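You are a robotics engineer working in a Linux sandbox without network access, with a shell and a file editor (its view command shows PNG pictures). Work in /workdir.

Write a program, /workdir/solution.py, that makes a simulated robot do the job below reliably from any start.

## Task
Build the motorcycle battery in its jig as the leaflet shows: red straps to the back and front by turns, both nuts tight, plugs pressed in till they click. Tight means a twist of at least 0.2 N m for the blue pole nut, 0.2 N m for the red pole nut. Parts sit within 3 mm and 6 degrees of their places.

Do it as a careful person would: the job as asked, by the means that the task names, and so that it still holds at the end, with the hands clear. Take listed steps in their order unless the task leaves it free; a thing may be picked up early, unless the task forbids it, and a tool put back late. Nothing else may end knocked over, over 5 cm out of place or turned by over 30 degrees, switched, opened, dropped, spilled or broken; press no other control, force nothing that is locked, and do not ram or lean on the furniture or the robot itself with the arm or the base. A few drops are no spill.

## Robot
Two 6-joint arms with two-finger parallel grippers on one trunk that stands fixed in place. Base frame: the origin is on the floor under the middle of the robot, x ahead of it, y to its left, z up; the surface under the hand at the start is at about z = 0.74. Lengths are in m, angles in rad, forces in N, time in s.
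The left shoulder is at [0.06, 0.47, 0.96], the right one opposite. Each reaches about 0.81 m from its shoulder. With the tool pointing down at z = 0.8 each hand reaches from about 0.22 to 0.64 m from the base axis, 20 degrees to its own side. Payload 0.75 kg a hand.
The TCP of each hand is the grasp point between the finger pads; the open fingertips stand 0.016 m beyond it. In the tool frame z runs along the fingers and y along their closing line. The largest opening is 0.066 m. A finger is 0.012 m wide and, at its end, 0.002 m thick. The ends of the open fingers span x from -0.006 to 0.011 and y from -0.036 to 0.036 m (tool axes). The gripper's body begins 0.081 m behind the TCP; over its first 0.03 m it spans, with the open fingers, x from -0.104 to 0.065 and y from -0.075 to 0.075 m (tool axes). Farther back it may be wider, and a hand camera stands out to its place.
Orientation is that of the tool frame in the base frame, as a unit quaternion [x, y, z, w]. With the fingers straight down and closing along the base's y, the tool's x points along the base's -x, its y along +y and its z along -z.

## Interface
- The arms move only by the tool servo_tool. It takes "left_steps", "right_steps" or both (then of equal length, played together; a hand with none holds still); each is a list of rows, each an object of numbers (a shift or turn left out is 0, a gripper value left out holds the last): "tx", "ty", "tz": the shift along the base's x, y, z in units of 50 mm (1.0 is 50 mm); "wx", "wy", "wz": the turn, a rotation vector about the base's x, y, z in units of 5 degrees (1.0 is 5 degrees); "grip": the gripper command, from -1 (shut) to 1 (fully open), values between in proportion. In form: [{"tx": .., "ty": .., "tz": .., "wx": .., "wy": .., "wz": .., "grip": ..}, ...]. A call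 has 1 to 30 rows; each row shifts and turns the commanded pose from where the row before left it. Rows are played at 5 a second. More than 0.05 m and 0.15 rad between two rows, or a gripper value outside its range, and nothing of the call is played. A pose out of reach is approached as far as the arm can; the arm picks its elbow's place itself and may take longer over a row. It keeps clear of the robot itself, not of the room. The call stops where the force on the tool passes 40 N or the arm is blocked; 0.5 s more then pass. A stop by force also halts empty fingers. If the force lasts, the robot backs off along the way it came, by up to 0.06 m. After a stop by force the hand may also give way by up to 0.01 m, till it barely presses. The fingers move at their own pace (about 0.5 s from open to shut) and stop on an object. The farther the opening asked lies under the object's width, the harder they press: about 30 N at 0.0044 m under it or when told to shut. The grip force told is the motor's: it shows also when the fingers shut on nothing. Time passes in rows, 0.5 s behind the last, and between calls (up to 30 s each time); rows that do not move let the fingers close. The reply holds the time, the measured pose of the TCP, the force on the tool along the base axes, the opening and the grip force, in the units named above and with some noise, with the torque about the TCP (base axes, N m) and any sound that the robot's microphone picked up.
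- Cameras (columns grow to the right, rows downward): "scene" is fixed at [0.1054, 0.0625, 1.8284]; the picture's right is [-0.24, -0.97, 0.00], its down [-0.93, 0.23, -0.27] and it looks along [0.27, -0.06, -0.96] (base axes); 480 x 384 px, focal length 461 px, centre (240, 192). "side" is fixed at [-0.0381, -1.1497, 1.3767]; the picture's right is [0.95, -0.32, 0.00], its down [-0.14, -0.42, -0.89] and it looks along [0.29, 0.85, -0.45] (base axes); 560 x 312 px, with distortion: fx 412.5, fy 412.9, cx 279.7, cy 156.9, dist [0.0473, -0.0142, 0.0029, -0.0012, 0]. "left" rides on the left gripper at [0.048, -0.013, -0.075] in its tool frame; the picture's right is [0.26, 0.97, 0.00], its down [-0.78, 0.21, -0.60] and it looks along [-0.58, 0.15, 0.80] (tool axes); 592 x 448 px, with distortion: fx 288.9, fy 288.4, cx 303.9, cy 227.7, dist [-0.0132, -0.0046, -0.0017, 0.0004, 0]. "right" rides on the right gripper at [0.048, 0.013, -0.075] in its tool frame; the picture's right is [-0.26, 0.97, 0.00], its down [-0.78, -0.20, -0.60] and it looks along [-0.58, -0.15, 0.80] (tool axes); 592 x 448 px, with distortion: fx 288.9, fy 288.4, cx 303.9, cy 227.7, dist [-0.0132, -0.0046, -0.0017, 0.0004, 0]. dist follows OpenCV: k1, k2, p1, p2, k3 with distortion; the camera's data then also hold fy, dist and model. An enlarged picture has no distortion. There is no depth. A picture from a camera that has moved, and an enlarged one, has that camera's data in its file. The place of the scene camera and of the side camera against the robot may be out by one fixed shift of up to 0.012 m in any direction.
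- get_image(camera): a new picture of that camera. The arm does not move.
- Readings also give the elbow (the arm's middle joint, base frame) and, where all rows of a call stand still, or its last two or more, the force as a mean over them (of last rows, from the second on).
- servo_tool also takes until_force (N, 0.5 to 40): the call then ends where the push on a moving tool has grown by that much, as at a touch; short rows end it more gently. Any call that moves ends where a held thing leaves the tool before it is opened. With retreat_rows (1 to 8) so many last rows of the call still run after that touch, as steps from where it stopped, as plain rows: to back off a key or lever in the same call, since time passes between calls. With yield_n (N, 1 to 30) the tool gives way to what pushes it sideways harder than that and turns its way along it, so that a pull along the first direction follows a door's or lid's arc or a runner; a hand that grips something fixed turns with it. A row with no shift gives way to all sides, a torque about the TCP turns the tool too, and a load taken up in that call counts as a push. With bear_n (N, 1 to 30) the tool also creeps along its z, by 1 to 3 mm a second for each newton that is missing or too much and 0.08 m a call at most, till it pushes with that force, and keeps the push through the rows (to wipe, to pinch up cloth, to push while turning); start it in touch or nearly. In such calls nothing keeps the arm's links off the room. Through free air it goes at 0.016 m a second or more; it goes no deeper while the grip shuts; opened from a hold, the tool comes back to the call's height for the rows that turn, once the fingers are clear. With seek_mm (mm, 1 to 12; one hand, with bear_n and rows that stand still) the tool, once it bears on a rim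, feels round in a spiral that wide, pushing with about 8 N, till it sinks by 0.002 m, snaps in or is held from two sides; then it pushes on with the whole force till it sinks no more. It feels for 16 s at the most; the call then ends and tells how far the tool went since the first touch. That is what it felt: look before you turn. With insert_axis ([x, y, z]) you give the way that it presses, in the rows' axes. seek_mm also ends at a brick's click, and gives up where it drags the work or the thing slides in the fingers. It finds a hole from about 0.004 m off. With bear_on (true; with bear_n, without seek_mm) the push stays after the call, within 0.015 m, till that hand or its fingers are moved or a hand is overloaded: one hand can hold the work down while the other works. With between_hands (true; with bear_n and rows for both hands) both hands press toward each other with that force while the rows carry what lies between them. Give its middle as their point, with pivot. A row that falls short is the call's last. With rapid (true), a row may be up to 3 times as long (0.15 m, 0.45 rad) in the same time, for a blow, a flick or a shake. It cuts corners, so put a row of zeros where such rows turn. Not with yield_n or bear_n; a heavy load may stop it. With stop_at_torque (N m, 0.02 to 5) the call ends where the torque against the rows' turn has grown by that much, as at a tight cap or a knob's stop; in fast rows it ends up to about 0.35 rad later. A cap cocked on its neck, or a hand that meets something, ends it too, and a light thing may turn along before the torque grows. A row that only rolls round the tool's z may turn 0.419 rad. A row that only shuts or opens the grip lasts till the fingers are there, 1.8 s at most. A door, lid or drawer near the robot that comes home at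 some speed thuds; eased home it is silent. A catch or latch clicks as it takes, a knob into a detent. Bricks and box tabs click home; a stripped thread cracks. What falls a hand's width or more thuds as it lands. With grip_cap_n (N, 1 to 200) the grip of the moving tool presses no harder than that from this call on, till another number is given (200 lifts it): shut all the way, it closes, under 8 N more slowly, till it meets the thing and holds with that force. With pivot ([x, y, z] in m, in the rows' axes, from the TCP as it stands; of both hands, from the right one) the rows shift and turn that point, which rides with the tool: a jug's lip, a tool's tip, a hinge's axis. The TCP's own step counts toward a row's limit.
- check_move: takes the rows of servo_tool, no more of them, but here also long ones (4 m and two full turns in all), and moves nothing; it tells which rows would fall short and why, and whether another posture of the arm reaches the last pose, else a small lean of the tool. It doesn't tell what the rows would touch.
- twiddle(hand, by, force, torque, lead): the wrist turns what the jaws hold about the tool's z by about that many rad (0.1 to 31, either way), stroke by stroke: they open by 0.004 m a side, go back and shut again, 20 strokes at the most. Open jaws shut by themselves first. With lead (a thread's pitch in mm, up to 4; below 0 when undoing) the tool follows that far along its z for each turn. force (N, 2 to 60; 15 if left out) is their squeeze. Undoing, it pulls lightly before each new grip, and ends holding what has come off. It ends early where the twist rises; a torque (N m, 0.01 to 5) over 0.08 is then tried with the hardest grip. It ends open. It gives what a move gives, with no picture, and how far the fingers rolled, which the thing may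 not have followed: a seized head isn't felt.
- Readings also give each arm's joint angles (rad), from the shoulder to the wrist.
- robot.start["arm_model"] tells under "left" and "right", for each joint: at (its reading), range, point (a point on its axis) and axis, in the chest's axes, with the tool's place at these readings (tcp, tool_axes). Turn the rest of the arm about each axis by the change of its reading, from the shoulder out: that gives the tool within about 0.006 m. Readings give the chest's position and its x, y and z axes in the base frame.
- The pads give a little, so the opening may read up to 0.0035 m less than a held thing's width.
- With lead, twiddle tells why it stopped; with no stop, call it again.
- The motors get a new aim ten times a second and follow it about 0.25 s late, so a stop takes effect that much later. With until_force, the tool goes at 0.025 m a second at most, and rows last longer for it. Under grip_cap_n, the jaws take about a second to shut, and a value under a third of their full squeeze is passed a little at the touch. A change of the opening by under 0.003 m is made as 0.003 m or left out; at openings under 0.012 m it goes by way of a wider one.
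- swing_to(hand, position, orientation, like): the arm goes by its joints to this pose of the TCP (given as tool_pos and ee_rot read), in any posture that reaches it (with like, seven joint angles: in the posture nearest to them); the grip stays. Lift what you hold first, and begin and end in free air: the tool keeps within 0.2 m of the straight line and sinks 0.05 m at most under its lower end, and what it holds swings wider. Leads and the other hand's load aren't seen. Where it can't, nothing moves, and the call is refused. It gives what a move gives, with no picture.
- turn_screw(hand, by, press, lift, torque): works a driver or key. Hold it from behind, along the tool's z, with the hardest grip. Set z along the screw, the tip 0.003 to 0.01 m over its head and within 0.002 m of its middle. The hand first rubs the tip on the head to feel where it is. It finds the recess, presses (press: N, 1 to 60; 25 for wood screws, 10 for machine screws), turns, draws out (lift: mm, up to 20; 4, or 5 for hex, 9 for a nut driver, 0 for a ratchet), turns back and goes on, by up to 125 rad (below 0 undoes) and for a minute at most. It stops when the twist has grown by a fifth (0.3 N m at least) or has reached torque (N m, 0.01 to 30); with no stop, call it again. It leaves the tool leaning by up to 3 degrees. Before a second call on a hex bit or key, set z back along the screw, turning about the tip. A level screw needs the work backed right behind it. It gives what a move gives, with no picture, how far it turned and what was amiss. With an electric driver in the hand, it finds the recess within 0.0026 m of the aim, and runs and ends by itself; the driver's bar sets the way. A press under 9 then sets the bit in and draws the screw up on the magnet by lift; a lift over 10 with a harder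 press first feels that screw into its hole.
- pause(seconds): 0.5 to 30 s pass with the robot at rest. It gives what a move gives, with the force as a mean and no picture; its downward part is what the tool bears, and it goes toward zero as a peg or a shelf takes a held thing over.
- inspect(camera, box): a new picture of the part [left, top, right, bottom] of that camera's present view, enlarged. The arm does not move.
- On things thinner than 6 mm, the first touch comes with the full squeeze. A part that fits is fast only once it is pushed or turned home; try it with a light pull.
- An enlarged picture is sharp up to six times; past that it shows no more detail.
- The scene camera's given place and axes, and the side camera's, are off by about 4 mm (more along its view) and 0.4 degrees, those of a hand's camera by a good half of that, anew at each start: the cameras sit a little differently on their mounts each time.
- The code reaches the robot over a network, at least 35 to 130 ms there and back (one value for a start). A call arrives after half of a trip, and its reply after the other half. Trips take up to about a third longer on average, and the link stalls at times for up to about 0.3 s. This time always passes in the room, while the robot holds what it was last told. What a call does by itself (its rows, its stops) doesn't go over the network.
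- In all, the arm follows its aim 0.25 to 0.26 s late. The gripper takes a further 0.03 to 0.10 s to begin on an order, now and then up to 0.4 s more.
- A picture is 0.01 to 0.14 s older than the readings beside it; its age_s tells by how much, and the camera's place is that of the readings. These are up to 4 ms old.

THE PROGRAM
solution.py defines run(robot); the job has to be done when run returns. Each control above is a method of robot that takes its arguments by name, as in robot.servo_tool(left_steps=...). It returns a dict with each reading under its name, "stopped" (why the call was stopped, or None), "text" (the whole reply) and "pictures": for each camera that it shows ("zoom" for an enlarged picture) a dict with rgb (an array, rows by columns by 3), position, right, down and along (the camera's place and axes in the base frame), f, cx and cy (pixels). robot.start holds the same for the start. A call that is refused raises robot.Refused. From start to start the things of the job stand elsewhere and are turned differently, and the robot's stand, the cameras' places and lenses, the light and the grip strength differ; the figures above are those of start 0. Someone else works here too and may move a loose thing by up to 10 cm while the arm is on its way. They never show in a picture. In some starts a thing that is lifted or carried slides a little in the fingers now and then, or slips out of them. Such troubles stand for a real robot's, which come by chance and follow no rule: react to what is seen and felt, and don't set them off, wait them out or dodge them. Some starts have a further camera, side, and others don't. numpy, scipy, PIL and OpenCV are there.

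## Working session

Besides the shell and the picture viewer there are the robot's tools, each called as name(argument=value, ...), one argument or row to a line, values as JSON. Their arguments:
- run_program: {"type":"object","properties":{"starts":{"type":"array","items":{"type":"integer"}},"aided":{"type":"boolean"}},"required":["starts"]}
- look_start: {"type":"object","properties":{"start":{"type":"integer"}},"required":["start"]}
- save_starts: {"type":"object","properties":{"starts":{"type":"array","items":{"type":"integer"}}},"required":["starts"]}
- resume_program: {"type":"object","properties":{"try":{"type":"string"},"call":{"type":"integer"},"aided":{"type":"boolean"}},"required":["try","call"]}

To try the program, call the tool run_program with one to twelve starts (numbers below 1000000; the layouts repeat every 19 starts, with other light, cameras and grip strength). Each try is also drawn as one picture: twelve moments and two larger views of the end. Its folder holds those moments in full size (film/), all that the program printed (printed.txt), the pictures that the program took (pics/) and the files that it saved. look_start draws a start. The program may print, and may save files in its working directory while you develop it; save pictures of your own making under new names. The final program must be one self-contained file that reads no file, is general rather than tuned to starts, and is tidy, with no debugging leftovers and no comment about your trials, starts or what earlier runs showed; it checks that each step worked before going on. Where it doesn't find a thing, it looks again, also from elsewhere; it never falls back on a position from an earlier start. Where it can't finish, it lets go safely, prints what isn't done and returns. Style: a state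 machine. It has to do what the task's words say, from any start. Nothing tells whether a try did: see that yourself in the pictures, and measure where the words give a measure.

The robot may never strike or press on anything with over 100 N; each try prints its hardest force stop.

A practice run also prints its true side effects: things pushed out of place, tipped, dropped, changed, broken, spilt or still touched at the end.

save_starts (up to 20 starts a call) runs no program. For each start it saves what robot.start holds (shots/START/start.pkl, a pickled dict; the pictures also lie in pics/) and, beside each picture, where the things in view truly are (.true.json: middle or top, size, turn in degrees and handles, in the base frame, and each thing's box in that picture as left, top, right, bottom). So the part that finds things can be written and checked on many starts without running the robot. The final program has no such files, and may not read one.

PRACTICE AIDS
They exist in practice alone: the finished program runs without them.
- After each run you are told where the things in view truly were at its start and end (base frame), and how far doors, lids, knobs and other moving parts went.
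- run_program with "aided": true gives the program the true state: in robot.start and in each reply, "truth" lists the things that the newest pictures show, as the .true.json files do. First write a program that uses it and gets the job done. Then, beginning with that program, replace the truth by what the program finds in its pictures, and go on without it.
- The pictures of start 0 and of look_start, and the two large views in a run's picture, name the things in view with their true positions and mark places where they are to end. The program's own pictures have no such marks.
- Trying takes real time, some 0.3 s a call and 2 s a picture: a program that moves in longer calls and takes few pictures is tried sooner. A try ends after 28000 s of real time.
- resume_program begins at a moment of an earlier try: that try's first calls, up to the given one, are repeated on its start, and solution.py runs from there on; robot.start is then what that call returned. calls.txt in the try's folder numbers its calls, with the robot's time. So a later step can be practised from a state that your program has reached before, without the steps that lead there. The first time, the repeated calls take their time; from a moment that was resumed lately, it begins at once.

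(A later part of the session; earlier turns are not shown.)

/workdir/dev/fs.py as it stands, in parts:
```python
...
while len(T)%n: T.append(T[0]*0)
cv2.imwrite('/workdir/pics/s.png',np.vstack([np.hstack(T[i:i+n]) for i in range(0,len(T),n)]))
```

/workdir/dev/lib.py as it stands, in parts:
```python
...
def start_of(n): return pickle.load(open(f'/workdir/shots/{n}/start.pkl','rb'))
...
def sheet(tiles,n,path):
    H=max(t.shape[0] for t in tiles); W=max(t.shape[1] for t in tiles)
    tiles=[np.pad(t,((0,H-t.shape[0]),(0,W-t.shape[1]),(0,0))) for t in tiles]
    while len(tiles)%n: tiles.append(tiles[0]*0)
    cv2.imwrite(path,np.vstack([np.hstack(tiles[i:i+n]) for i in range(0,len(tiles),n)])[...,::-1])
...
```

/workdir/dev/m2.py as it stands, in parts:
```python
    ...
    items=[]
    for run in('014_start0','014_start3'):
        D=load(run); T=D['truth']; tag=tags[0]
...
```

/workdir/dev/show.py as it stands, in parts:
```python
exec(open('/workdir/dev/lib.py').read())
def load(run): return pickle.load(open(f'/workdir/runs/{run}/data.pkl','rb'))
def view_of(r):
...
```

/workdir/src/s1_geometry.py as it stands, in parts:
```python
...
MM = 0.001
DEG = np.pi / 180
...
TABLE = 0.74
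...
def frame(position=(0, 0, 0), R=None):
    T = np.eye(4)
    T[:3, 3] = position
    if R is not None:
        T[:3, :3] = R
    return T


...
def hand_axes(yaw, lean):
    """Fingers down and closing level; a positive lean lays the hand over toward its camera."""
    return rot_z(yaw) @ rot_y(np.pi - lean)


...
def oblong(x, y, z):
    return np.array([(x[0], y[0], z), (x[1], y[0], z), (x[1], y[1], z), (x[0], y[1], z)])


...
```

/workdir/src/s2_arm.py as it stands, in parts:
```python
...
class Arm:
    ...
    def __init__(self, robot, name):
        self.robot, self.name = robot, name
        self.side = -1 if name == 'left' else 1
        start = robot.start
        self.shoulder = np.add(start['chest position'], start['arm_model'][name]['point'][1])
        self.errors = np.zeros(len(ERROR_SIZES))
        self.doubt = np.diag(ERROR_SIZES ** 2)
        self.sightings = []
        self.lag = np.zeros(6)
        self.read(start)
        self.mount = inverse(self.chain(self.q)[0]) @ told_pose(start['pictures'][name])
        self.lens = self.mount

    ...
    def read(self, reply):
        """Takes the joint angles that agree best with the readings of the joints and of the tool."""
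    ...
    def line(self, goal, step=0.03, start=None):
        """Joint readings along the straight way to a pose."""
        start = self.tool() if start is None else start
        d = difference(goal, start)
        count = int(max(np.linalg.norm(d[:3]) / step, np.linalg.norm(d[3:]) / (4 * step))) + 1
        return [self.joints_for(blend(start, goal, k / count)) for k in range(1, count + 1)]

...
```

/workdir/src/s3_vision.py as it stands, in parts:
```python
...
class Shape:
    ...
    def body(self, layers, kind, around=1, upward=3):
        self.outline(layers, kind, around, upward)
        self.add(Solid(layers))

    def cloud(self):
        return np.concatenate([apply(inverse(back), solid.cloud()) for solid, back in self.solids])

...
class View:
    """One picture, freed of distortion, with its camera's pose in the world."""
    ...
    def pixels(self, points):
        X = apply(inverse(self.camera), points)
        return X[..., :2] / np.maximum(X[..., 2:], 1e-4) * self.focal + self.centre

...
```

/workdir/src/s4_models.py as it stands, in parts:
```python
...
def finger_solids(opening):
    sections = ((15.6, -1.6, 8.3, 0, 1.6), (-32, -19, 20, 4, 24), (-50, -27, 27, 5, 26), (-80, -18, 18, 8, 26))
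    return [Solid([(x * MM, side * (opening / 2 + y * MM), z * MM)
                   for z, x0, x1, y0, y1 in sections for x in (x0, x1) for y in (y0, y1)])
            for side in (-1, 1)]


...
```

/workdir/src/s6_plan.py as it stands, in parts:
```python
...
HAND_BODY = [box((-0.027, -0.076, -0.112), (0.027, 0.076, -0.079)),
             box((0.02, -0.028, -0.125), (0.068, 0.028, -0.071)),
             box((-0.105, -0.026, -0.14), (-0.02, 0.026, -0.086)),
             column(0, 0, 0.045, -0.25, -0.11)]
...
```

```bash
cd /workdir; cat > dev/b2.py <<'EOF'
exec(open('/workdir/dev/lib.py').read())
from scipy.optimize import least_squares
D=np.load('dev/body.npy'); low=D[D[:,0]<0.3]
for op in(0.0335,0.066):
  P=np.concatenate([s.cloud(6*MM) for s in finger_solids(op)+HAND_BODY]); W=[P@hand_axes(d[2]*DEG,d[3]*DEG).T+(0,0,d[1]) for d in low]
  def lim(p):
    xb,zb,r=p; o=[]
    for c in W:
        dz=np.maximum(c[:,2]-zb,0); need=np.where(dz<r,xb+np.sqrt(np.maximum(r*r-dz*dz,1e-8))-c[:,0],0.1-(dz-r)*3); o.append(max(need.max(),0.1))
    return np.array(o)
  for z0 in(.78,.81,.84):
    r=least_squares(lambda p:lim(p)-low[:,4],[.16,z0,.02],loss='soft_l1',f_scale=.003,max_nfev=40); print(op,r.x,np.percentile(r.fun,[1,10,50,90,99]))
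# limit against height for near-upright hands
for d in D[(np.abs(D[:,3])<5)&(D[:,0]<.3)][np.argsort(D[(np.abs(D[:,3])<5)&(D[:,0]<.3)][:,1])]: print(np.round(d,3))
print(np.round(D[(D[:,0]>.3)&(D[:,1]>.83)],3))
EOF
time python3 dev/b2.py
```

```text
0.0335 [0.1774 0.8337 0.0019] [-0.0073 -0.0023  0.      0.0123  0.0727]
0.0335 [0.1777 0.8276 0.0032] [-0.0364 -0.0049  0.      0.0064  0.0314]
0.0335 [0.1716 0.8271 0.0085] [-0.0098 -0.0031  0.      0.011   0.0723]
0.066 [0.1511 0.8044 0.0265] [-0.0295 -0.0116  0.      0.0084  0.0218]
0.066 [0.1495 0.8094 0.0262] [-0.0176 -0.0105  0.      0.0084  0.0553]
0.066 [0.1565 0.8184 0.0172] [-0.0167 -0.009   0.      0.0081  0.0601]
[   0.15     0.751 -164.568   -2.98     0.222]
[  0.15    0.755 -87.078   4.229   0.256]
[  0.15    0.757 -83.981  -4.56    0.255]
[ 0.15   0.758 16.064 -0.415  0.234]
[  0.15    0.759 -54.439  -1.778   0.247]
[ 0.15   0.762 52.368 -0.744  0.247]
[   0.15     0.763 -166.754    2.717    0.213]
[ 0.15   0.764 96.003 -0.719  0.226]
[ 0.25   0.764 24.465  3.209  0.232]
[ 0.15   0.765 -9.304 -3.289  0.211]
[  0.15    0.768 -74.991  -2.3     0.229]
[   0.15     0.768 -173.844   -2.217    0.212]
[ 0.15   0.768 54.719 -4.149  0.228]
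[  0.15    0.768 -65.481  -2.423   0.23 ]
[   0.15     0.773 -159.787    0.233    0.22 ]
[   0.25     0.775 -138.054    2.58     0.226]
[  0.15    0.778 -50.304   1.835   0.232]
[ 0.25   0.779 89.999  4.356  0.225]
[  0.15    0.78  -50.347   1.027   0.23 ]
[  0.15    0.78  -41.018   3.365   0.23 ]
[ 0.15   0.78  -7.968  2.43   0.215]
[  0.15    0.782 -85.706  -1.388   0.225]
[   0.15     0.783 -151.813    3.145    0.221]
[   0.15     0.784 -153.096   -1.076    0.224]
[   0.25     0.784 -134.493   -3.648    0.231]
[  0.15    0.785 -36.432   4.776   0.231]
[ 0.15   0.788 76.597  1.111  0.227]
[   0.25     0.788 -192.055    3.511    0.21 ]
[  0.15    0.79  -10.905  -2.798   0.211]
[ 0.15   0.792 80.007  3.443  0.226]
[ 0.15   0.794 60.515  4.562  0.23 ]
[  0.15    0.797 -14.173   3.303   0.214]
[ 0.15   0.798 26.01  -4.661  0.213]
[ 0.15   0.798 25.751  4.509  0.219]
[  0.15    0.812 -88.654   0.282   0.216]
[  0.25    0.815 -94.139  -3.28    0.216]
[  0.25    0.823 -67.595   1.488   0.212]
[  0.15    0.83  -58.332  -4.331   0.208]
[   0.25     0.831 -109.194    4.594    0.207]
[  0.15    0.834 -59.187  -4.035   0.207]
[  0.25    0.843 -34.069  -0.791   0.2  ]
[  0.15    0.848 -61.376  -3.605   0.202]
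[ 0.15   0.86  47.109  0.388  0.1  ]
[  0.25    0.862 -44.147  -1.761   0.1  ]
[ 0.15   0.891 92.867  2.688  0.1  ]
[  0.15    0.896 -54.499   3.624   0.1  ]
[ 0.25   0.943 47.371  3.857  0.1  ]
[[   0.4      0.924   19.056    8.935    0.153]
 [   0.4      0.839 -164.019  -27.457    0.264]
 [   0.4      0.944 -131.055   12.583    0.121]
 [   0.4      0.924   -9.261   13.484    0.146]
 [   0.4      0.936 -116.08    43.529    0.141]
 [   0.4      0.84   -99.102    6.386    0.213]
 [   0.4      0.924   -1.876    0.603    0.15 ]
 [   0.4      0.87    66.085   19.892    0.187]
 [   0.4      0.914  -25.638   10.618    0.152]
 [   0.4      0.877  -28.021   15.476    0.191]
 [   0.4      0.935   96.788   -4.977    0.106]
 [   0.4      0.87    98.089   22.527    0.182]
 [   0.4      0.94    36.828  -14.969    0.121]
 [   0.4      0.896 -103.428  -12.903    0.176]
 [   0.4      0.885   70.038   39.348    0.179]
 [   0.4      0.935  -50.496   13.747    0.111]
 [   0.4      0.905   60.326  -21.96     0.169]
 [   0.4      0.857 -192.127  -19.492    0.265]
 [   0.4      0.87    86.735   36.93     0.183]
 [   0.4      0.867  -71.897  -18.623    0.184]
 [   0.4      0.854  -51.507   -5.906    0.179]
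 [   0.4      0.874   -1.653   13.899    0.182]
 [   0.4      0.936   78.181   24.021    0.108]
 [   0.4      0.836 -182.609   42.922    0.193]
 [   0.4      0.877  -94.571   25.1      0.196]
 [   0.4      0.911   50.222  -11.421    0.165]
 [   0.4      0.944 -156.806   11.168    0.117]
 [   0.4      0.85   -20.838   -2.658    0.196]
 [   0.4      0.879  -22.319   32.543    0.234]
 [   0.4      0.856 -160.192   35.149    0.181]]
real	0m6.500s
user	0m6.514s
sys	0m0.116s
```

```bash
cd /workdir; grep -n "left the tool\|leaves\|slid\|slip" runs/0*/log.txt | cut -c1-400; sed -n '/checkpoint/,$p' runs/017_start2/log.txt | awk '/locate 2 /{c++} c>=1' | head -22 | sed -e 's/stopped in row \([0-9]*\)/STOP\1/' -e 's/q \[[^]]*\]//' | cut -c1-330
```

```text
runs/015_start16/log.txt:63:52 103.2 servo_tool left {'rows': 15, 'sum': [-261.6, 310.2, -24.6, 22.5, 25.8, 88.6], 'g': []} | pos [0.2502, 0.4138, 1.0385] q [0.236, -0.532, 0.0, 2.14, 0.052, 1.539, 0.204] F [1.1, 0.1, 0.2] T [0.0, 0.05, 0.0] open 0.0000 gf 20.2 stop stopped in row 14 (left hand): the held thing left the tool; the commanded pose is now the measured one | heard: thud, thud stopped i
runs/017_start2/log.txt:131:117 224.1 servo_tool left {'rows': 5, 'sum': [2.1, -0.5, 42.6, -0.1, -0.6, -0.3], 'g': []} | pos [0.3889, 0.2828, 0.8986] q [0.445, 0.162, 0.0, 1.934, 0.164, 1.0, -1.271] F [0.1, -0.2, -1.3] T [-0.06, -0.07, 0.01] open 0.0000 gf 26.0 stop stopped in row 5 (left hand): the held thing left the tool; the commanded pose is now the measured one | stopped in row 5 (left hand)
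# 009 locate 2 plate group 0.51 [ 0.5 -0.3  0.1] [ 0.1  0.  -1. ]
110 215.6 servo_tool left {'rows': 4, 'sum': [0.2, -0.3, -21.6, 0.2, 0.3, -1.0], 'g': []} | pos [0.3891, 0.2818, 0.8768]  F [0.1, 1.0, 0.9] T [0.04, 0.06, -0.01] open 0.0635 gf 0.1 stop None | 
111 217.0 servo_tool left {'rows': 4, 'sum': [-0.2, -0.7, -13.8, -0.2, -0.1, -0.6], 'g': []} | pos [0.3879, 0.2805, 0.8637]  F [-0.4, 0.4, 1.4] T [0.05, 0.07, -0.03] open 0.0635 gf 0.0 stop None | 
112 218.0 servo_tool left {'rows': 2, 'sum': [1.9, 0.4, -0.9, -0.0, -0.3, 0.5], 'g': []} | pos [0.3882, 0.2806, 0.8607]  F [-0.5, 0.4, 0.3] T [0.01, 0.08, 0.04] open 0.0635 gf 0.0 stop None | 
113 219.0 servo_tool left {'rows': 2, 'sum': [4.5, -1.7, 11.0, -0.7, -1.2, 0.4], 'g': []} | pos [0.3899, 0.28, 0.8618]  F [-0.9, -0.9, -1.7] T [-0.05, -0.06, 0.0] open 0.0635 gf 0.1 stop None | 
114 220.0 servo_tool left {'rows': 2, 'sum': [0.6, 0.5, 1.2, 0.2, -0.2, -0.4], 'g': []} | pos [0.3905, 0.2796, 0.8625]  F [0.0, 1.7, -1.3] T [-0.01, -0.09, 0.03] open 0.0635 gf 0.0 stop None | 
115 221.1 servo_tool left {'rows': 2, 'sum': [-4.7, 2.8, -3.0, 0.5, 0.7, -0.4], 'g': []} | pos [0.389, 0.2811, 0.8618]  F [3.1, -0.8, -0.7] T [0.0, 0.07, 0.01] open 0.0635 gf 0.0 stop None | 
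116 222.6 servo_tool left {'rows': 1, 'sum': [0, 0, 0, 0, 0, 0], 'g': [-1.0]} | pos [0.3891, 0.2816, 0.8619]  F [1.5, -1.5, -0.6] T [-0.04, -0.02, -0.01] open 0.0495 gf 32.6 stop None | 
117 224.1 servo_tool left {'rows': 5, 'sum': [2.1, -0.5, 42.6, -0.1, -0.6, -0.3], 'g': []} | pos [0.3889, 0.2828, 0.8986]  F [0.1, -0.2, -1.3] T [-0.06, -0.07, 0.01] open 0.0000 gf 26.0 stop STOP5 (left hand): the held thing left the tool; the commanded pose is now the measured one | stopped in row 5 (left hand): the held thing 
118 225.9 servo_tool left {'rows': 6, 'sum': [-1.0, 1.9, 143.3, -0.1, -0.9, 0.7], 'g': []} | pos [0.3909, 0.2834, 1.034]  F [1.3, 0.3, -2.1] T [-0.06, -0.05, -0.02] open 0.0000 gf 25.9 stop None | 
119 228.6 servo_tool left {'rows': 10, 'sum': [20.2, -227.1, -2.6, -0.6, -0.1, 1.8], 'g': []} | pos [0.4092, 0.0595, 1.0353]  F [-2.5, 2.9, -2.2] T [-0.04, -0.06, 0.03] open 0.0000 gf 26.2 stop None | 
120 230.2 servo_tool left {'rows': 5, 'sum': [3.4, -0.1, -45.5, -0.8, -0.4, -0.2], 'g': []} | pos [0.414, 0.0564, 0.98]  F [3.8, -3.6, 0.1] T [0.05, 0.05, -0.03] open 0.0000 gf 25.9 stop None | 
121 inspect {'camera': 'left', 'box': [178, 28, 451, 234]}
# 010 inspect_hold 2 plate group 0.02 [-0.   0.2  0. ] [ 0.1  0.  -0. ]
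# hold [ 0.9 -1.2  0.8 -0.1 -0.1  0.6]
122 inspect {'camera': 'left', 'box': [172, 0, 592, 317]}
# 011 do_job 2 plate group 0.68 [ 0.  -0.7  0.1] [-0.1 -0.  -0. ]
123 232.0 servo_tool left {'rows': 4, 'sum': [-4.6, -1.5, -12.3, -0.1, 0.2, -0.5], 'g': []} | pos [0.4101, 0.0574, 0.9673]  F [3.5, -3.6, 0.8] T [0.06, 0.01, -0.01] open 0.0000 gf 25.4 stop None | 
124 233.0 servo_tool left {'rows': 2, 'sum': [3.0, -1.9, 4.4, -0.6, -0.9, 0.0], 'g': []} | pos [0.4119, 0.055, 0.9715]  F [2.4, -3.7, -0.3] T [0.05, 0.06, 0.0] open 0.0000 gf 26.0 stop None | 
125 234.1 servo_tool left {'rows': 2, 'sum': [0.3, 4.7, -16.7, 1.8, 1.5, 0.2], 'g': []} | pos [0.4107, 0.0586, 0.9676]  F [2.4, -2.3, 0.6] T [-0.04, -0.04, -0.01] open 0.0000 gf 26.1 stop None | 
126 235.1 servo_tool left {'rows': 2, 'sum': [0.1, -4.5, 2.2, -0.7, -0.6, -0.1], 'g': []} | pos [0.4114, 0.0581, 0.9676]  F [-1.3, 1.9, -0.1] T [0.02, 0.1, 0.02] open 0.0000 gf 25.8 stop None | 
127 236.1 servo_tool left {'rows': 2, 'sum': [-0.4, -0.7, 0.0, -0.1, -0.0, -0.0], 'g': []} | pos [0.4106, 0.0566, 0.9687]  F [-2.5, 3.2, -0.5] T [0.03, 0.03, -0.01] open 0.0000 gf 25.9 stop None | 
```

```bash
cd /workdir; grep -n -B7 -A2 "left the tool" runs/015_start16/log.txt | sed -e 's/q \[[^]]*\]//' | cut -c1-420; cat runs/015_start16/calls.txt | tail -5 | cut -c1-200
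```

```text
56-# 005 inspect_hold cell0 0.54 [ 0.  -0.6  0.2] [-0.4  0.  -0.1]
57-# hold [ 0.2 -0.  -0.5 -0.1  0.3  0.6]
58-49 98.4 servo_tool left {'rows': 7, 'sum': [-2.8, -3.3, -16.8, 0.2, 0.8, -0.2], 'g': []} | pos [0.5104, 0.1056, 0.9681]  F [1.9, -0.6, -1.6] T [0.04, 0.06, 0.01] open 0.0510 gf 33.3 stop None | 
59-# entered [-0.1  0.2 95.6 -0.4 -0.4 -0. ]
60-50 inspect {'camera': 'left', 'box': [104, 0, 511, 308]}
61-# 006 inspect_hold cell0 0.55 [-0.  -0.2  0.1] [-0.2  0.  -0. ]
62-51 99.9 servo_tool left {'rows': 4, 'sum': [-2.2, 2.7, 84.4, 0.2, -0.9, -0.8], 'g': []} | pos [0.5087, 0.1071, 1.0506]  F [-4.7, 2.5, -4.9] T [0.01, 0.0, 0.0] open 0.0507 gf 32.3 stop None | 
63:52 103.2 servo_tool left {'rows': 15, 'sum': [-261.6, 310.2, -24.6, 22.5, 25.8, 88.6], 'g': []} | pos [0.2502, 0.4138, 1.0385]  F [1.1, 0.1, 0.2] T [0.0, 0.05, 0.0] open 0.0000 gf 20.2 stop stopped in row 14 (left hand): the held thing left the tool; the commanded pose is now the measured one | heard: thud, thud stopped in row 14 (left hand): the held thing left the tool; the commanded pose is now the measured one
48 96.3 s inspect
49 98.4 s servo_tool
50 98.4 s inspect
51 99.9 s servo_tool
52 103.2 s servo_tool
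```

```bash
cd /workdir; cat > dev/t.py <<'EOF'
exec(open('/workdir/dev/lib.py').read())
T=[]
for n in range(19):
    s=start_of(n); im=cv2.resize(s['pictures']['scene']['rgb'],(400,320),interpolation=cv2.INTER_AREA); cv2.putText(im,str(n),(4,20),0,.7,(255,255,0),2); T.append(im)
sheet(T,5,'pics/s.png')
EOF
python3 dev/t.py
```

```text
(no output)
```

View /workdir/pics/s.png

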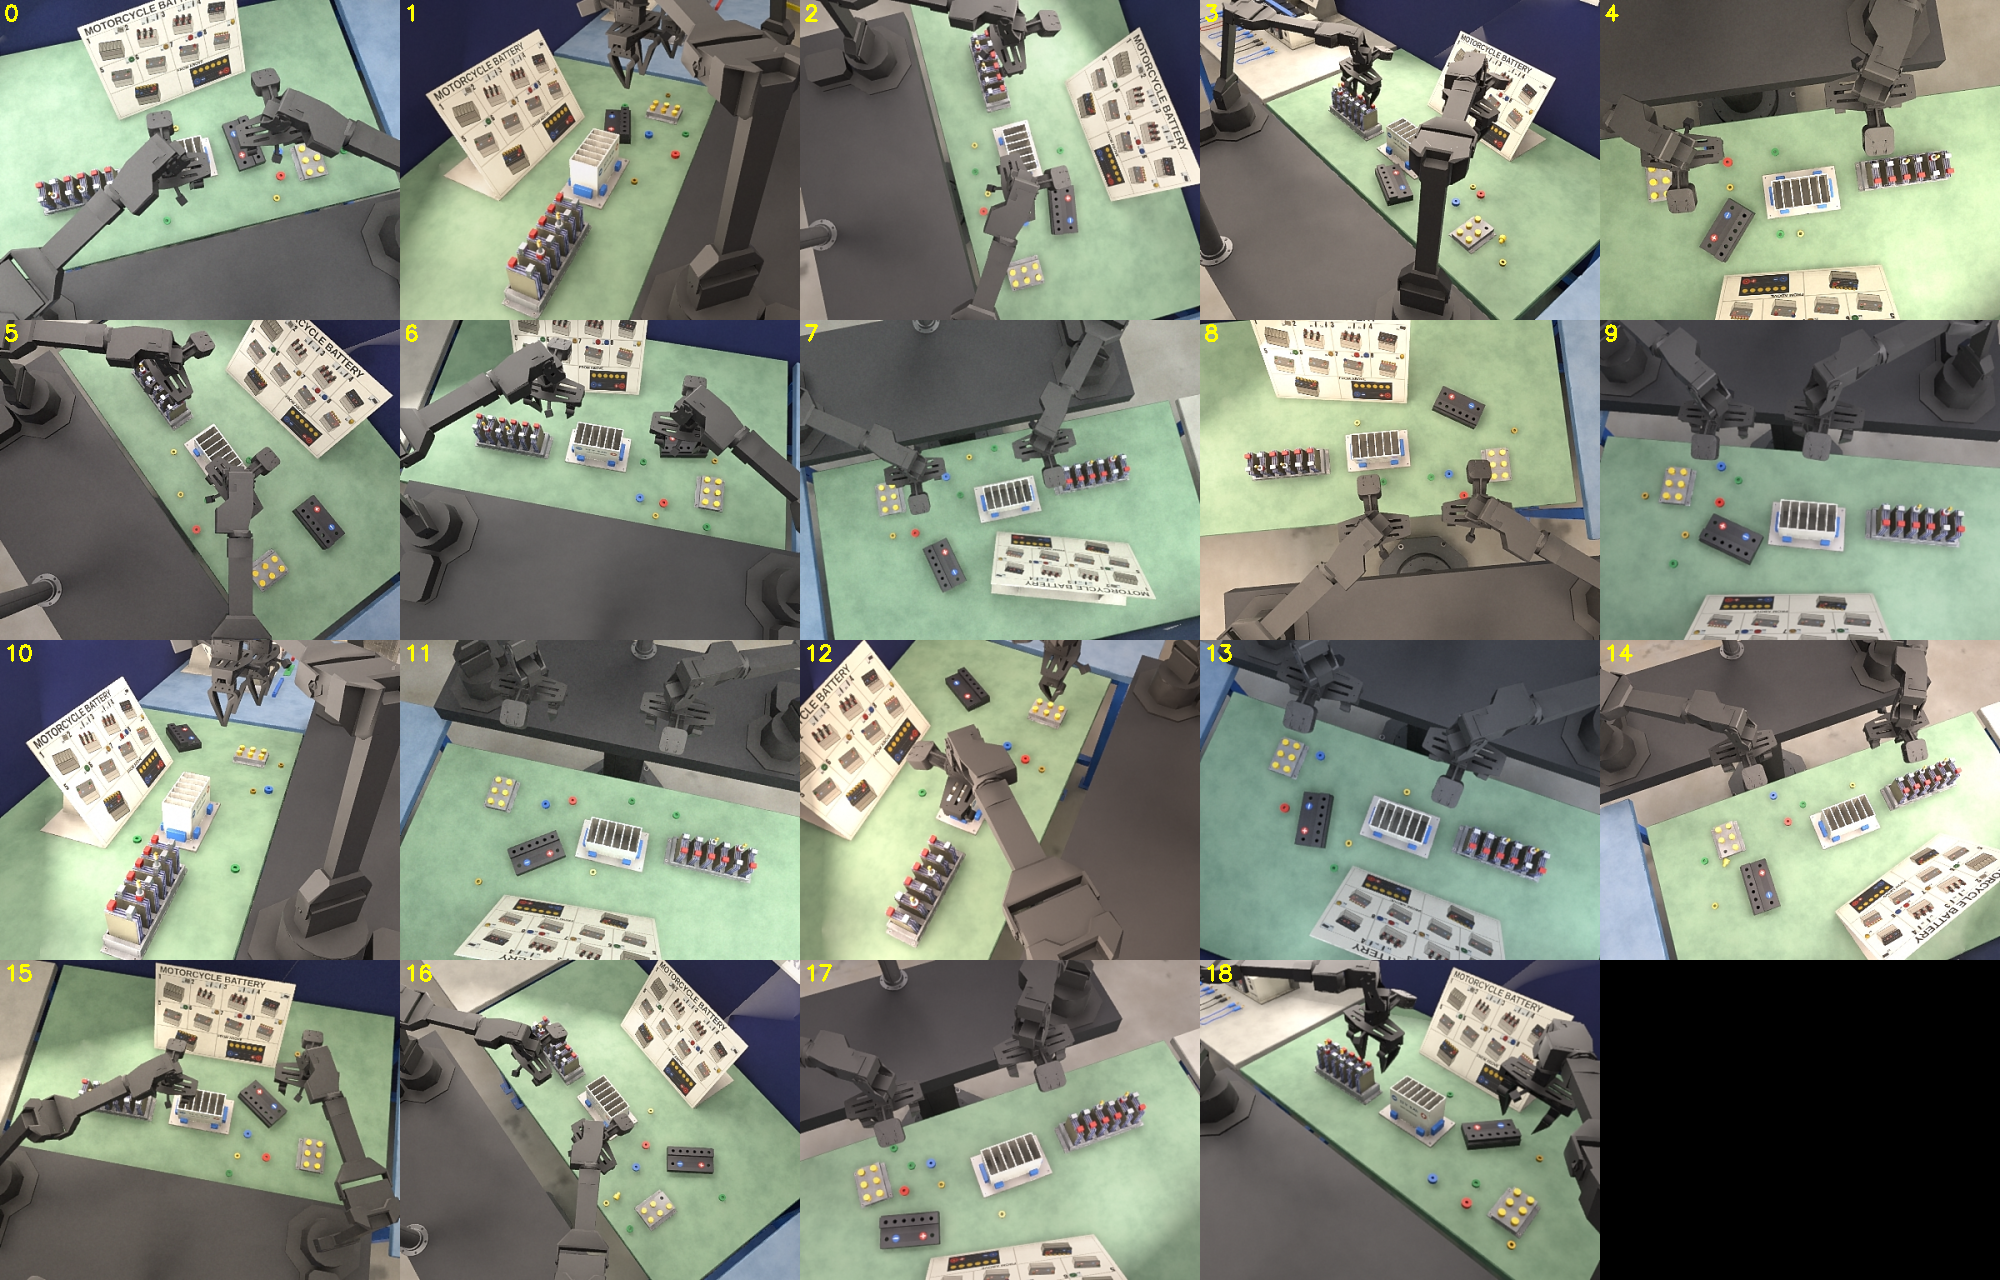

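```bash
cd /workdir; cat > dev/t.py <<'EOF'
exec(open('/workdir/dev/lib.py').read())
for run in('014_start0','014_start3'):
    d=pickle.load(open(f'runs/{run}/data.pkl','rb')); print(d.keys(),[(i,r['tag']) for i,r in enumerate(d['rec'])])
d=pickle.load(open('runs/014_start3/data.pkl','rb'))
sheet([cv2.putText(cv2.resize(r['rgb'],(330,250),interpolation=cv2.INTER_AREA),str(i),(4,20),0,.7,(255,255,0),2) for i,r in enumerate(d['rec'])],6,'pics/s.png')
EOF
python3 dev/t.py
```

```text
dict_keys(['rec', 'truth', 'case']) [(0, 'plain0'), (1, 'plain0'), (2, 'plain0'), (3, 'plain0'), (4, 'plain3'), (5, 'plain3'), (6, 'minus end group'), (7, 'minus end group'), (8, 'minus end group'), (9, 'minus end group'), (10, 'plus end group'), (11, 'plus end group'), (12, 'plus end group'), (13, 'plus end group'), (14, 'cover'), (15, 'cover'), (16, 'cover'), (17, 'post seal'), (18, 'post seal'), (19, 'terminal bush'), (20, 'terminal bush'), (21, 'terminal bush'), (22, 'blue pole nut'), (23, 'blue pole nut'), (24, 'red pole nut'), (25, 'red pole nut'), (26, 'red pole nut'), (27, 'filler plug'), (28, 'filler plug')]
dict_keys(['rec', 'truth', 'case']) [(0, 'plain0'), (1, 'plain0'), (2, 'plain0'), (3, 'plain3'), (4, 'plain3'), (5, 'minus end group'), (6, 'minus end group'), (7, 'minus end group'), (8, 'minus end group'), (9, 'plus end group'), (10, 'plus end group'), (11, 'plus end group'), (12, 'plus end group'), (13, 'cover'), (14, 'cover'), (15, 'cover'), (16, 'post seal'), (17, 'post seal'), (18, 'post seal'), (19, 'terminal bush'), (20, 'terminal bush'), (21, 'terminal bush'), (22, 'blue pole nut'), (23, 'blue pole nut'), (24, 'red pole nut'), (25, 'red pole nut'), (26, 'filler plug'), (27, 'filler plug')]
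```

View /workdir/pics/s.png

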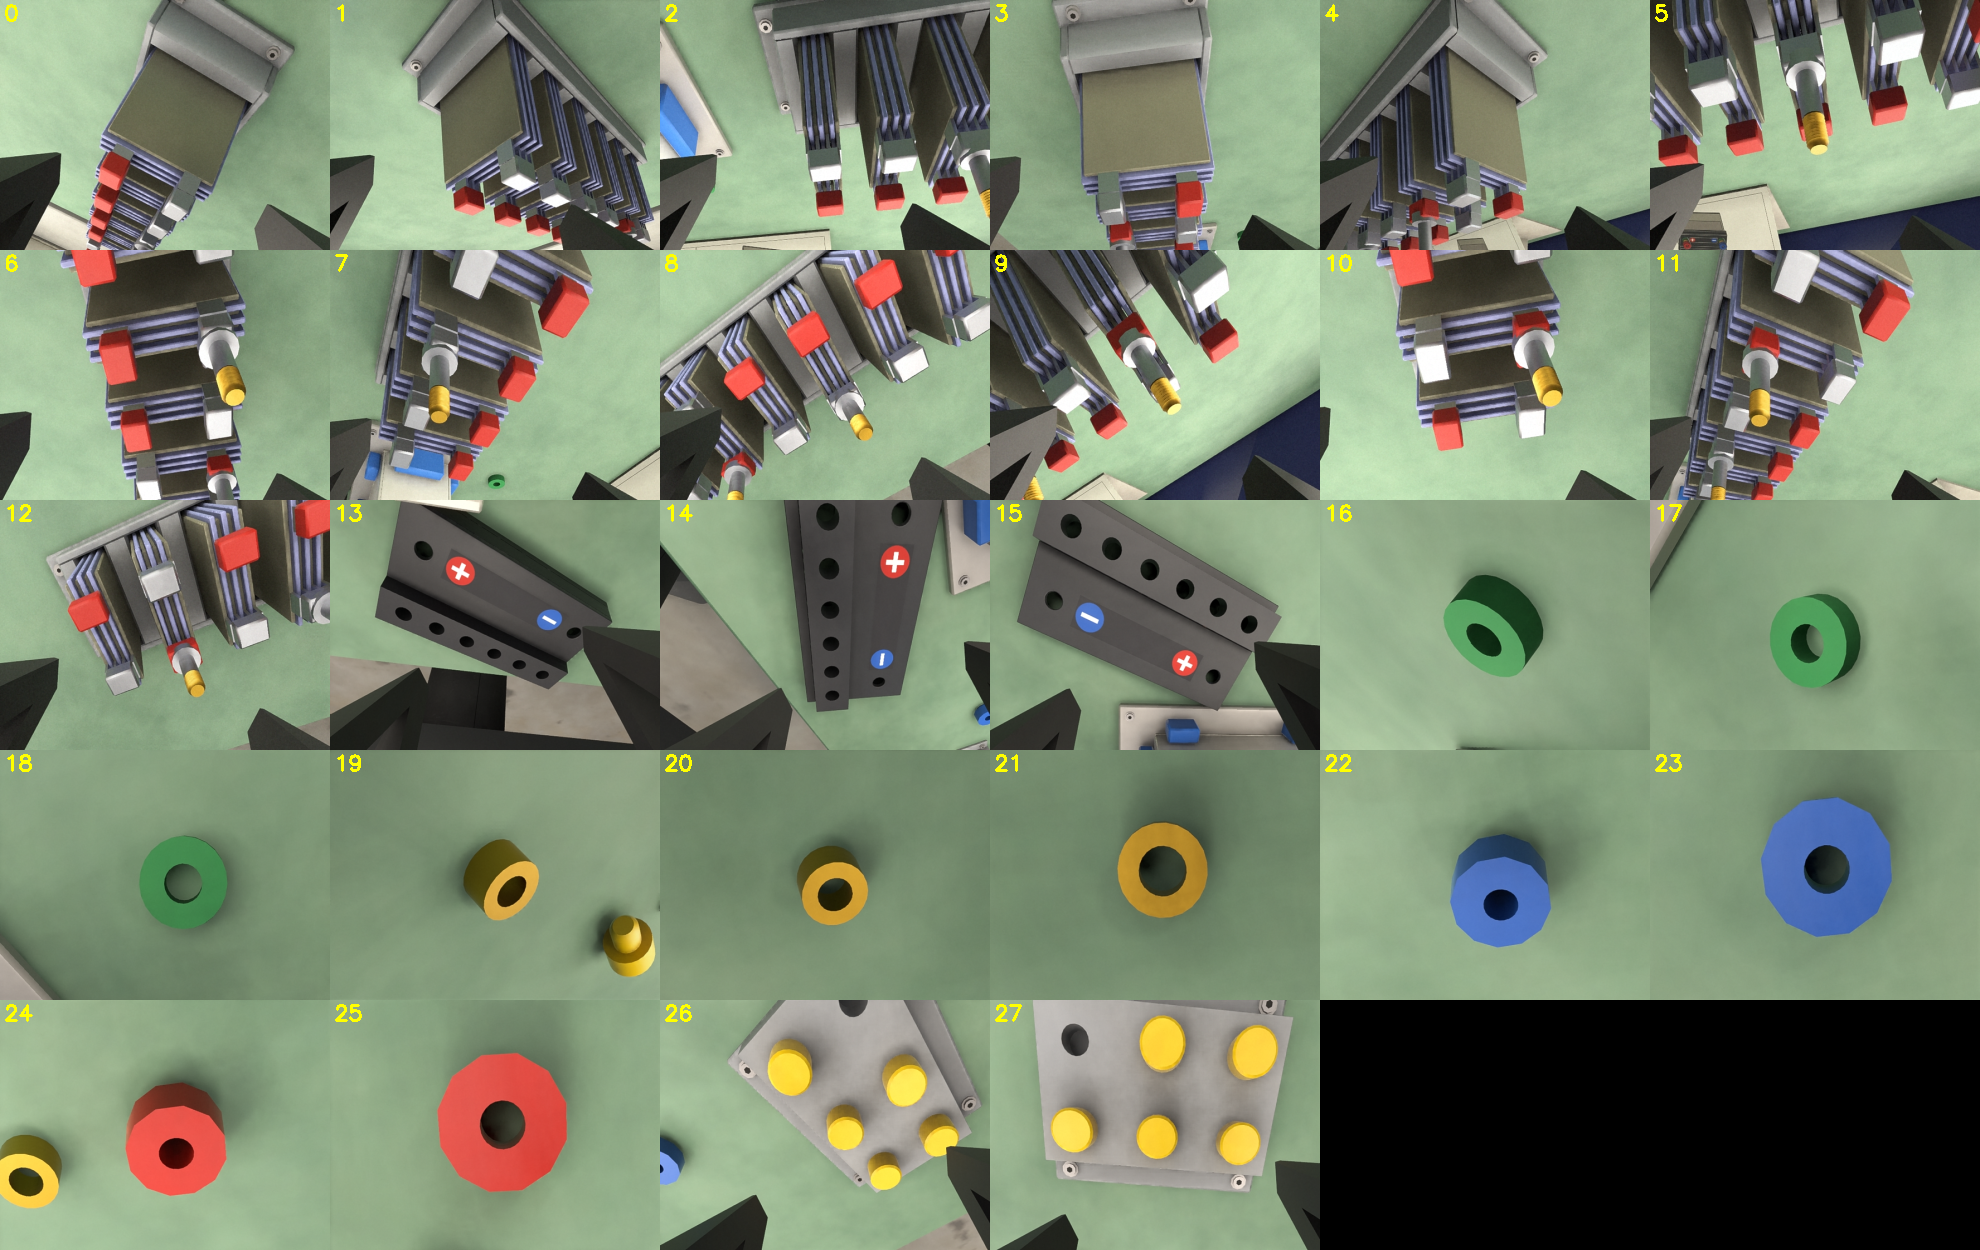

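```bash
cd /workdir; cat > dev/t.py <<'EOF'
exec(open('/workdir/dev/lib.py').read())
d=pickle.load(open('runs/014_start3/data.pkl','rb')); T=[]
def V(r):
    v=View.__new__(View); v.image=r['rgb'].astype(np.float32)/255; v.focal=r['focal']; v.centre=r['centre']; v.camera=r['camera']; v.size=np.array(r['rgb'].shape[1::-1]); v.blockers=[]; return v
def poly(v,im,P,c=(255,0,255)):
    P=np.array(P); cv2.polylines(im,[np.int32(v.pixels(P)*16)],True,c,1,cv2.LINE_AA,4)
for i in(0,1,2,26,27):
    r=d['rec'][i]; v=V(r); im=r['rgb'].copy()
    if i<9:
        for z,c in((.74,(0,0,255)),(.77,(255,0,255))): poly(v,im,oblong((.44-.04,.44+.04),(.32-.112,.32+.112),z),c)
    else:
        for z,c in((.74,(0,0,255)),(.756,(255,0,255))): poly(v,im,oblong((.38-.054,.38+.054),(-.331-.036,-.331+.036),z),c)
    T.append(im)
r=d['rec'][19]; T.append(cv2.resize(r['rgb'][300:448,440:592],None,fx=3,fy=3,interpolation=cv2.INTER_CUBIC))
for n,X,Y in((1,.39,.1),(12,.44,0),(0,.39,0)):
    s=start_of(n); v=View(s['pictures']['scene']); im=s['pictures']['scene']['rgb'].copy(); c=np.array([X+.02,.04+Y,.74])
    poly(v,im,c+[(.21,-.17,0),(.21,.17,0),(.34,.17,.22),(.34,-.17,.22)]); T.append(im)
sheet(T,3,'pics/s.png')
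EOF
python3 dev/t.py
```

```text
(no output)
```

View /workdir/pics/s.png

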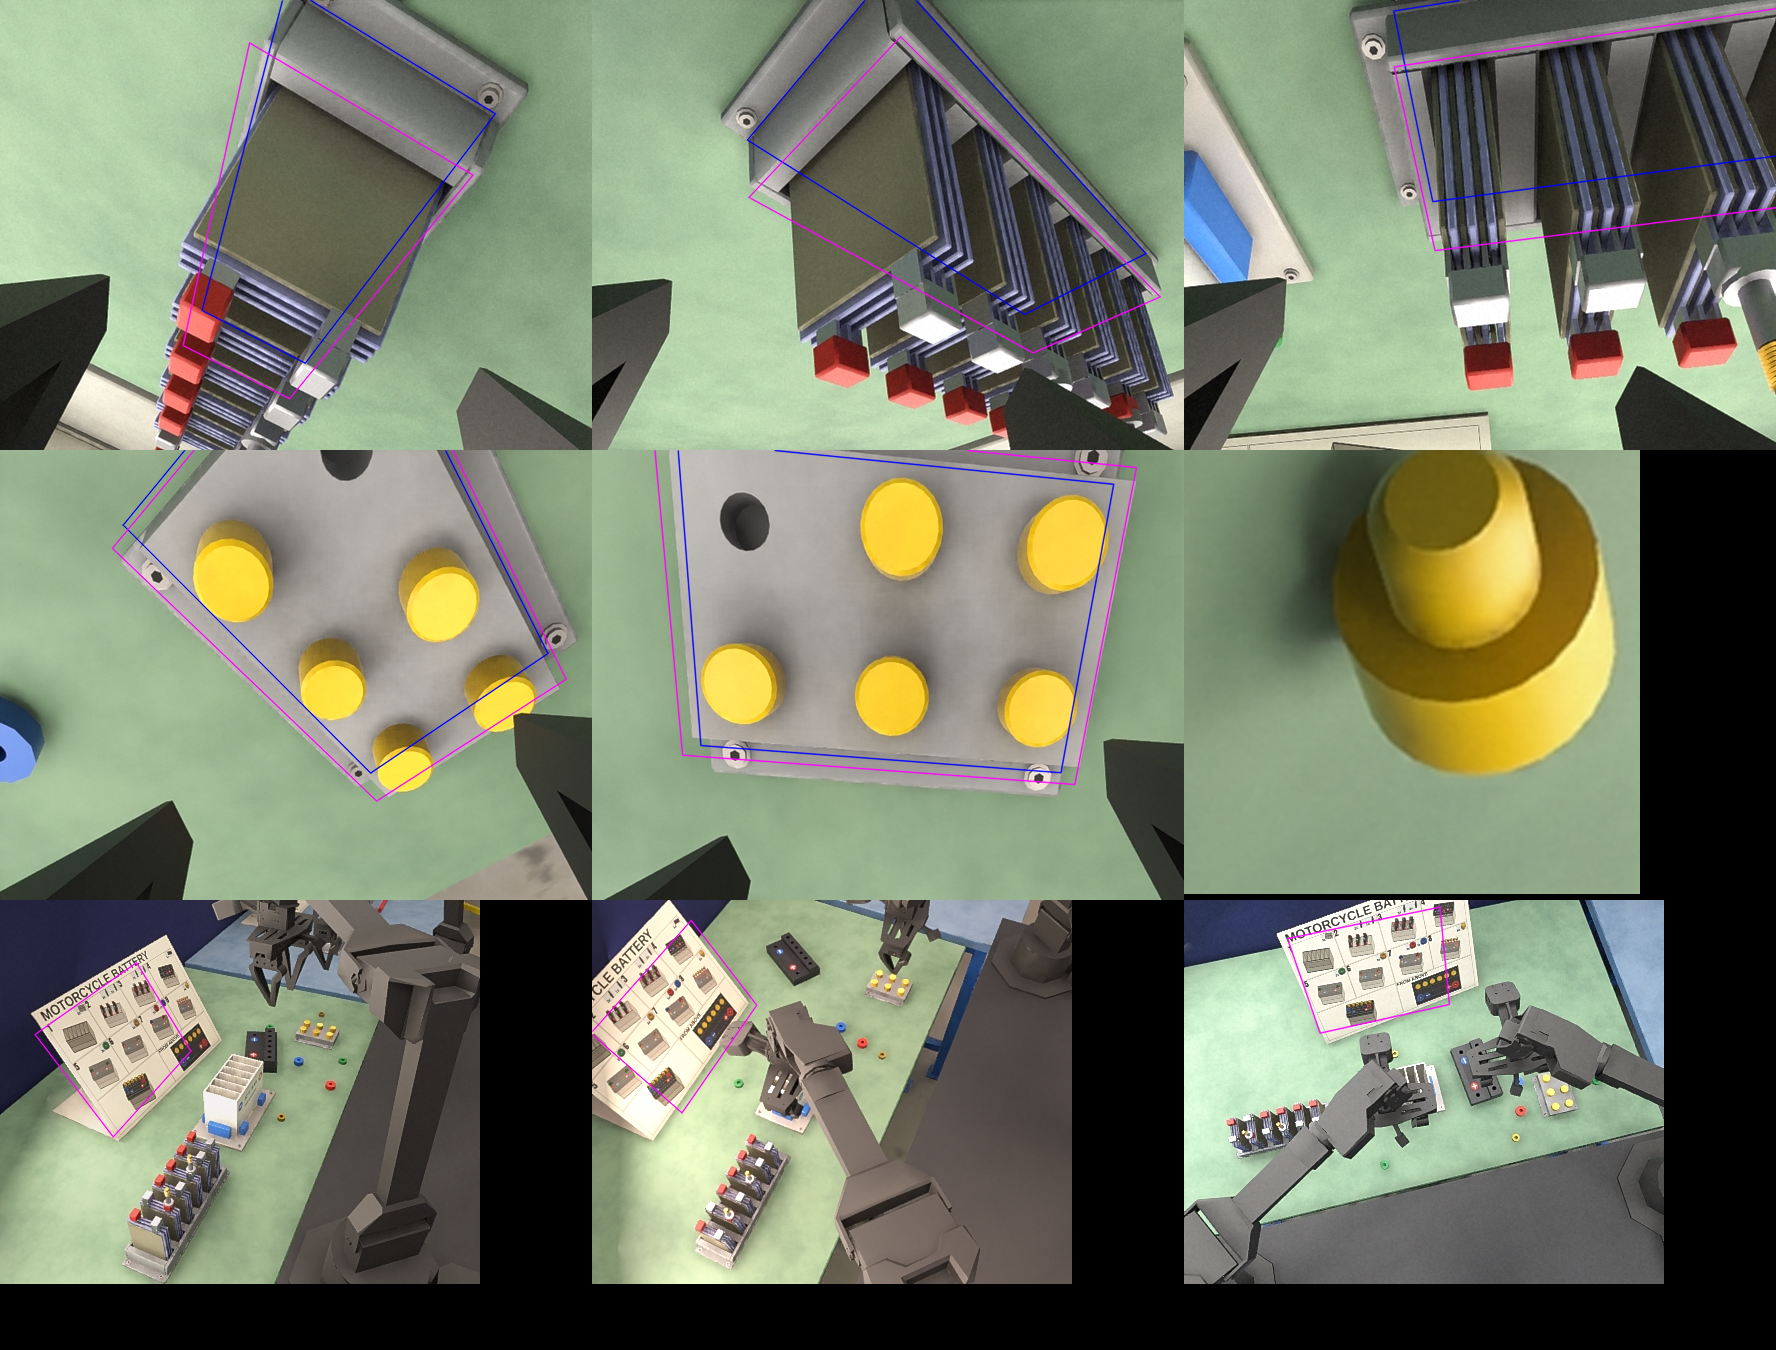

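```bash
cd /workdir; cat >> dev/lib.py <<'EOF'
LAY={0:(.39,0),1:(.39,.1),2:(.39,.05),3:(.44,0),4:(.44,.15),5:(.39,0),6:(.39,.05),7:(.39,.1),8:(.54,.1),9:(.44,.05),10:(.39,.1),11:(.44,0),12:(.44,0),13:(.44,0),14:(.49,.1),15:(.39,-.1),16:(.49,0),17:(.44,.1),18:(.44,.05)}
def true_case(n): X,Y=LAY[n%19]; return frame((X+.02,.04+Y,TABLE))
def V(r):
    v=View.__new__(View); rgb=r['rgb'] if 'rgb' in r else cv2.imdecode(r['jpg'],1); v.image=rgb.astype(np.float32)/255; v.focal=r['focal']; v.centre=r['centre']; v.camera=r['camera']; v.size=np.array(rgb.shape[1::-1]); v.blockers=[]; return v
EOF
cat > dev/t.py <<'EOF'
exec(open('/workdir/dev/lib.py').read())
T=[]
for n in range(19):
    s=start_of(n); v=View(s['pictures']['scene']); c=true_case(n)[:3,3]
    xs=np.arange(.34,-.3,-.0025); ys=np.arange(.45,-.65,-.0025); P=np.stack(np.broadcast_arrays(xs[:,None],ys[None],0.),-1)+c
    im=np.uint8(cv2.remap(v.image,np.float32(v.pixels(P)),None,cv2.INTER_LINEAR)*255)
    for x in(.17,-.17): cv2.line(im,(0,int((.34-x)/.0025)),(500,int((.34-x)/.0025)),(255,0,255))
    for y in(.28,-.28): cv2.line(im,(int((.45-y)/.0025),0),(int((.45-y)/.0025),68),(255,0,255))
    cv2.putText(im,str(n),(4,20),0,.7,(255,255,0),2); T.append(im)
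sheet(T,4,'pics/s.png')
EOF
python3 dev/t.py
```

```text
(no output)
```

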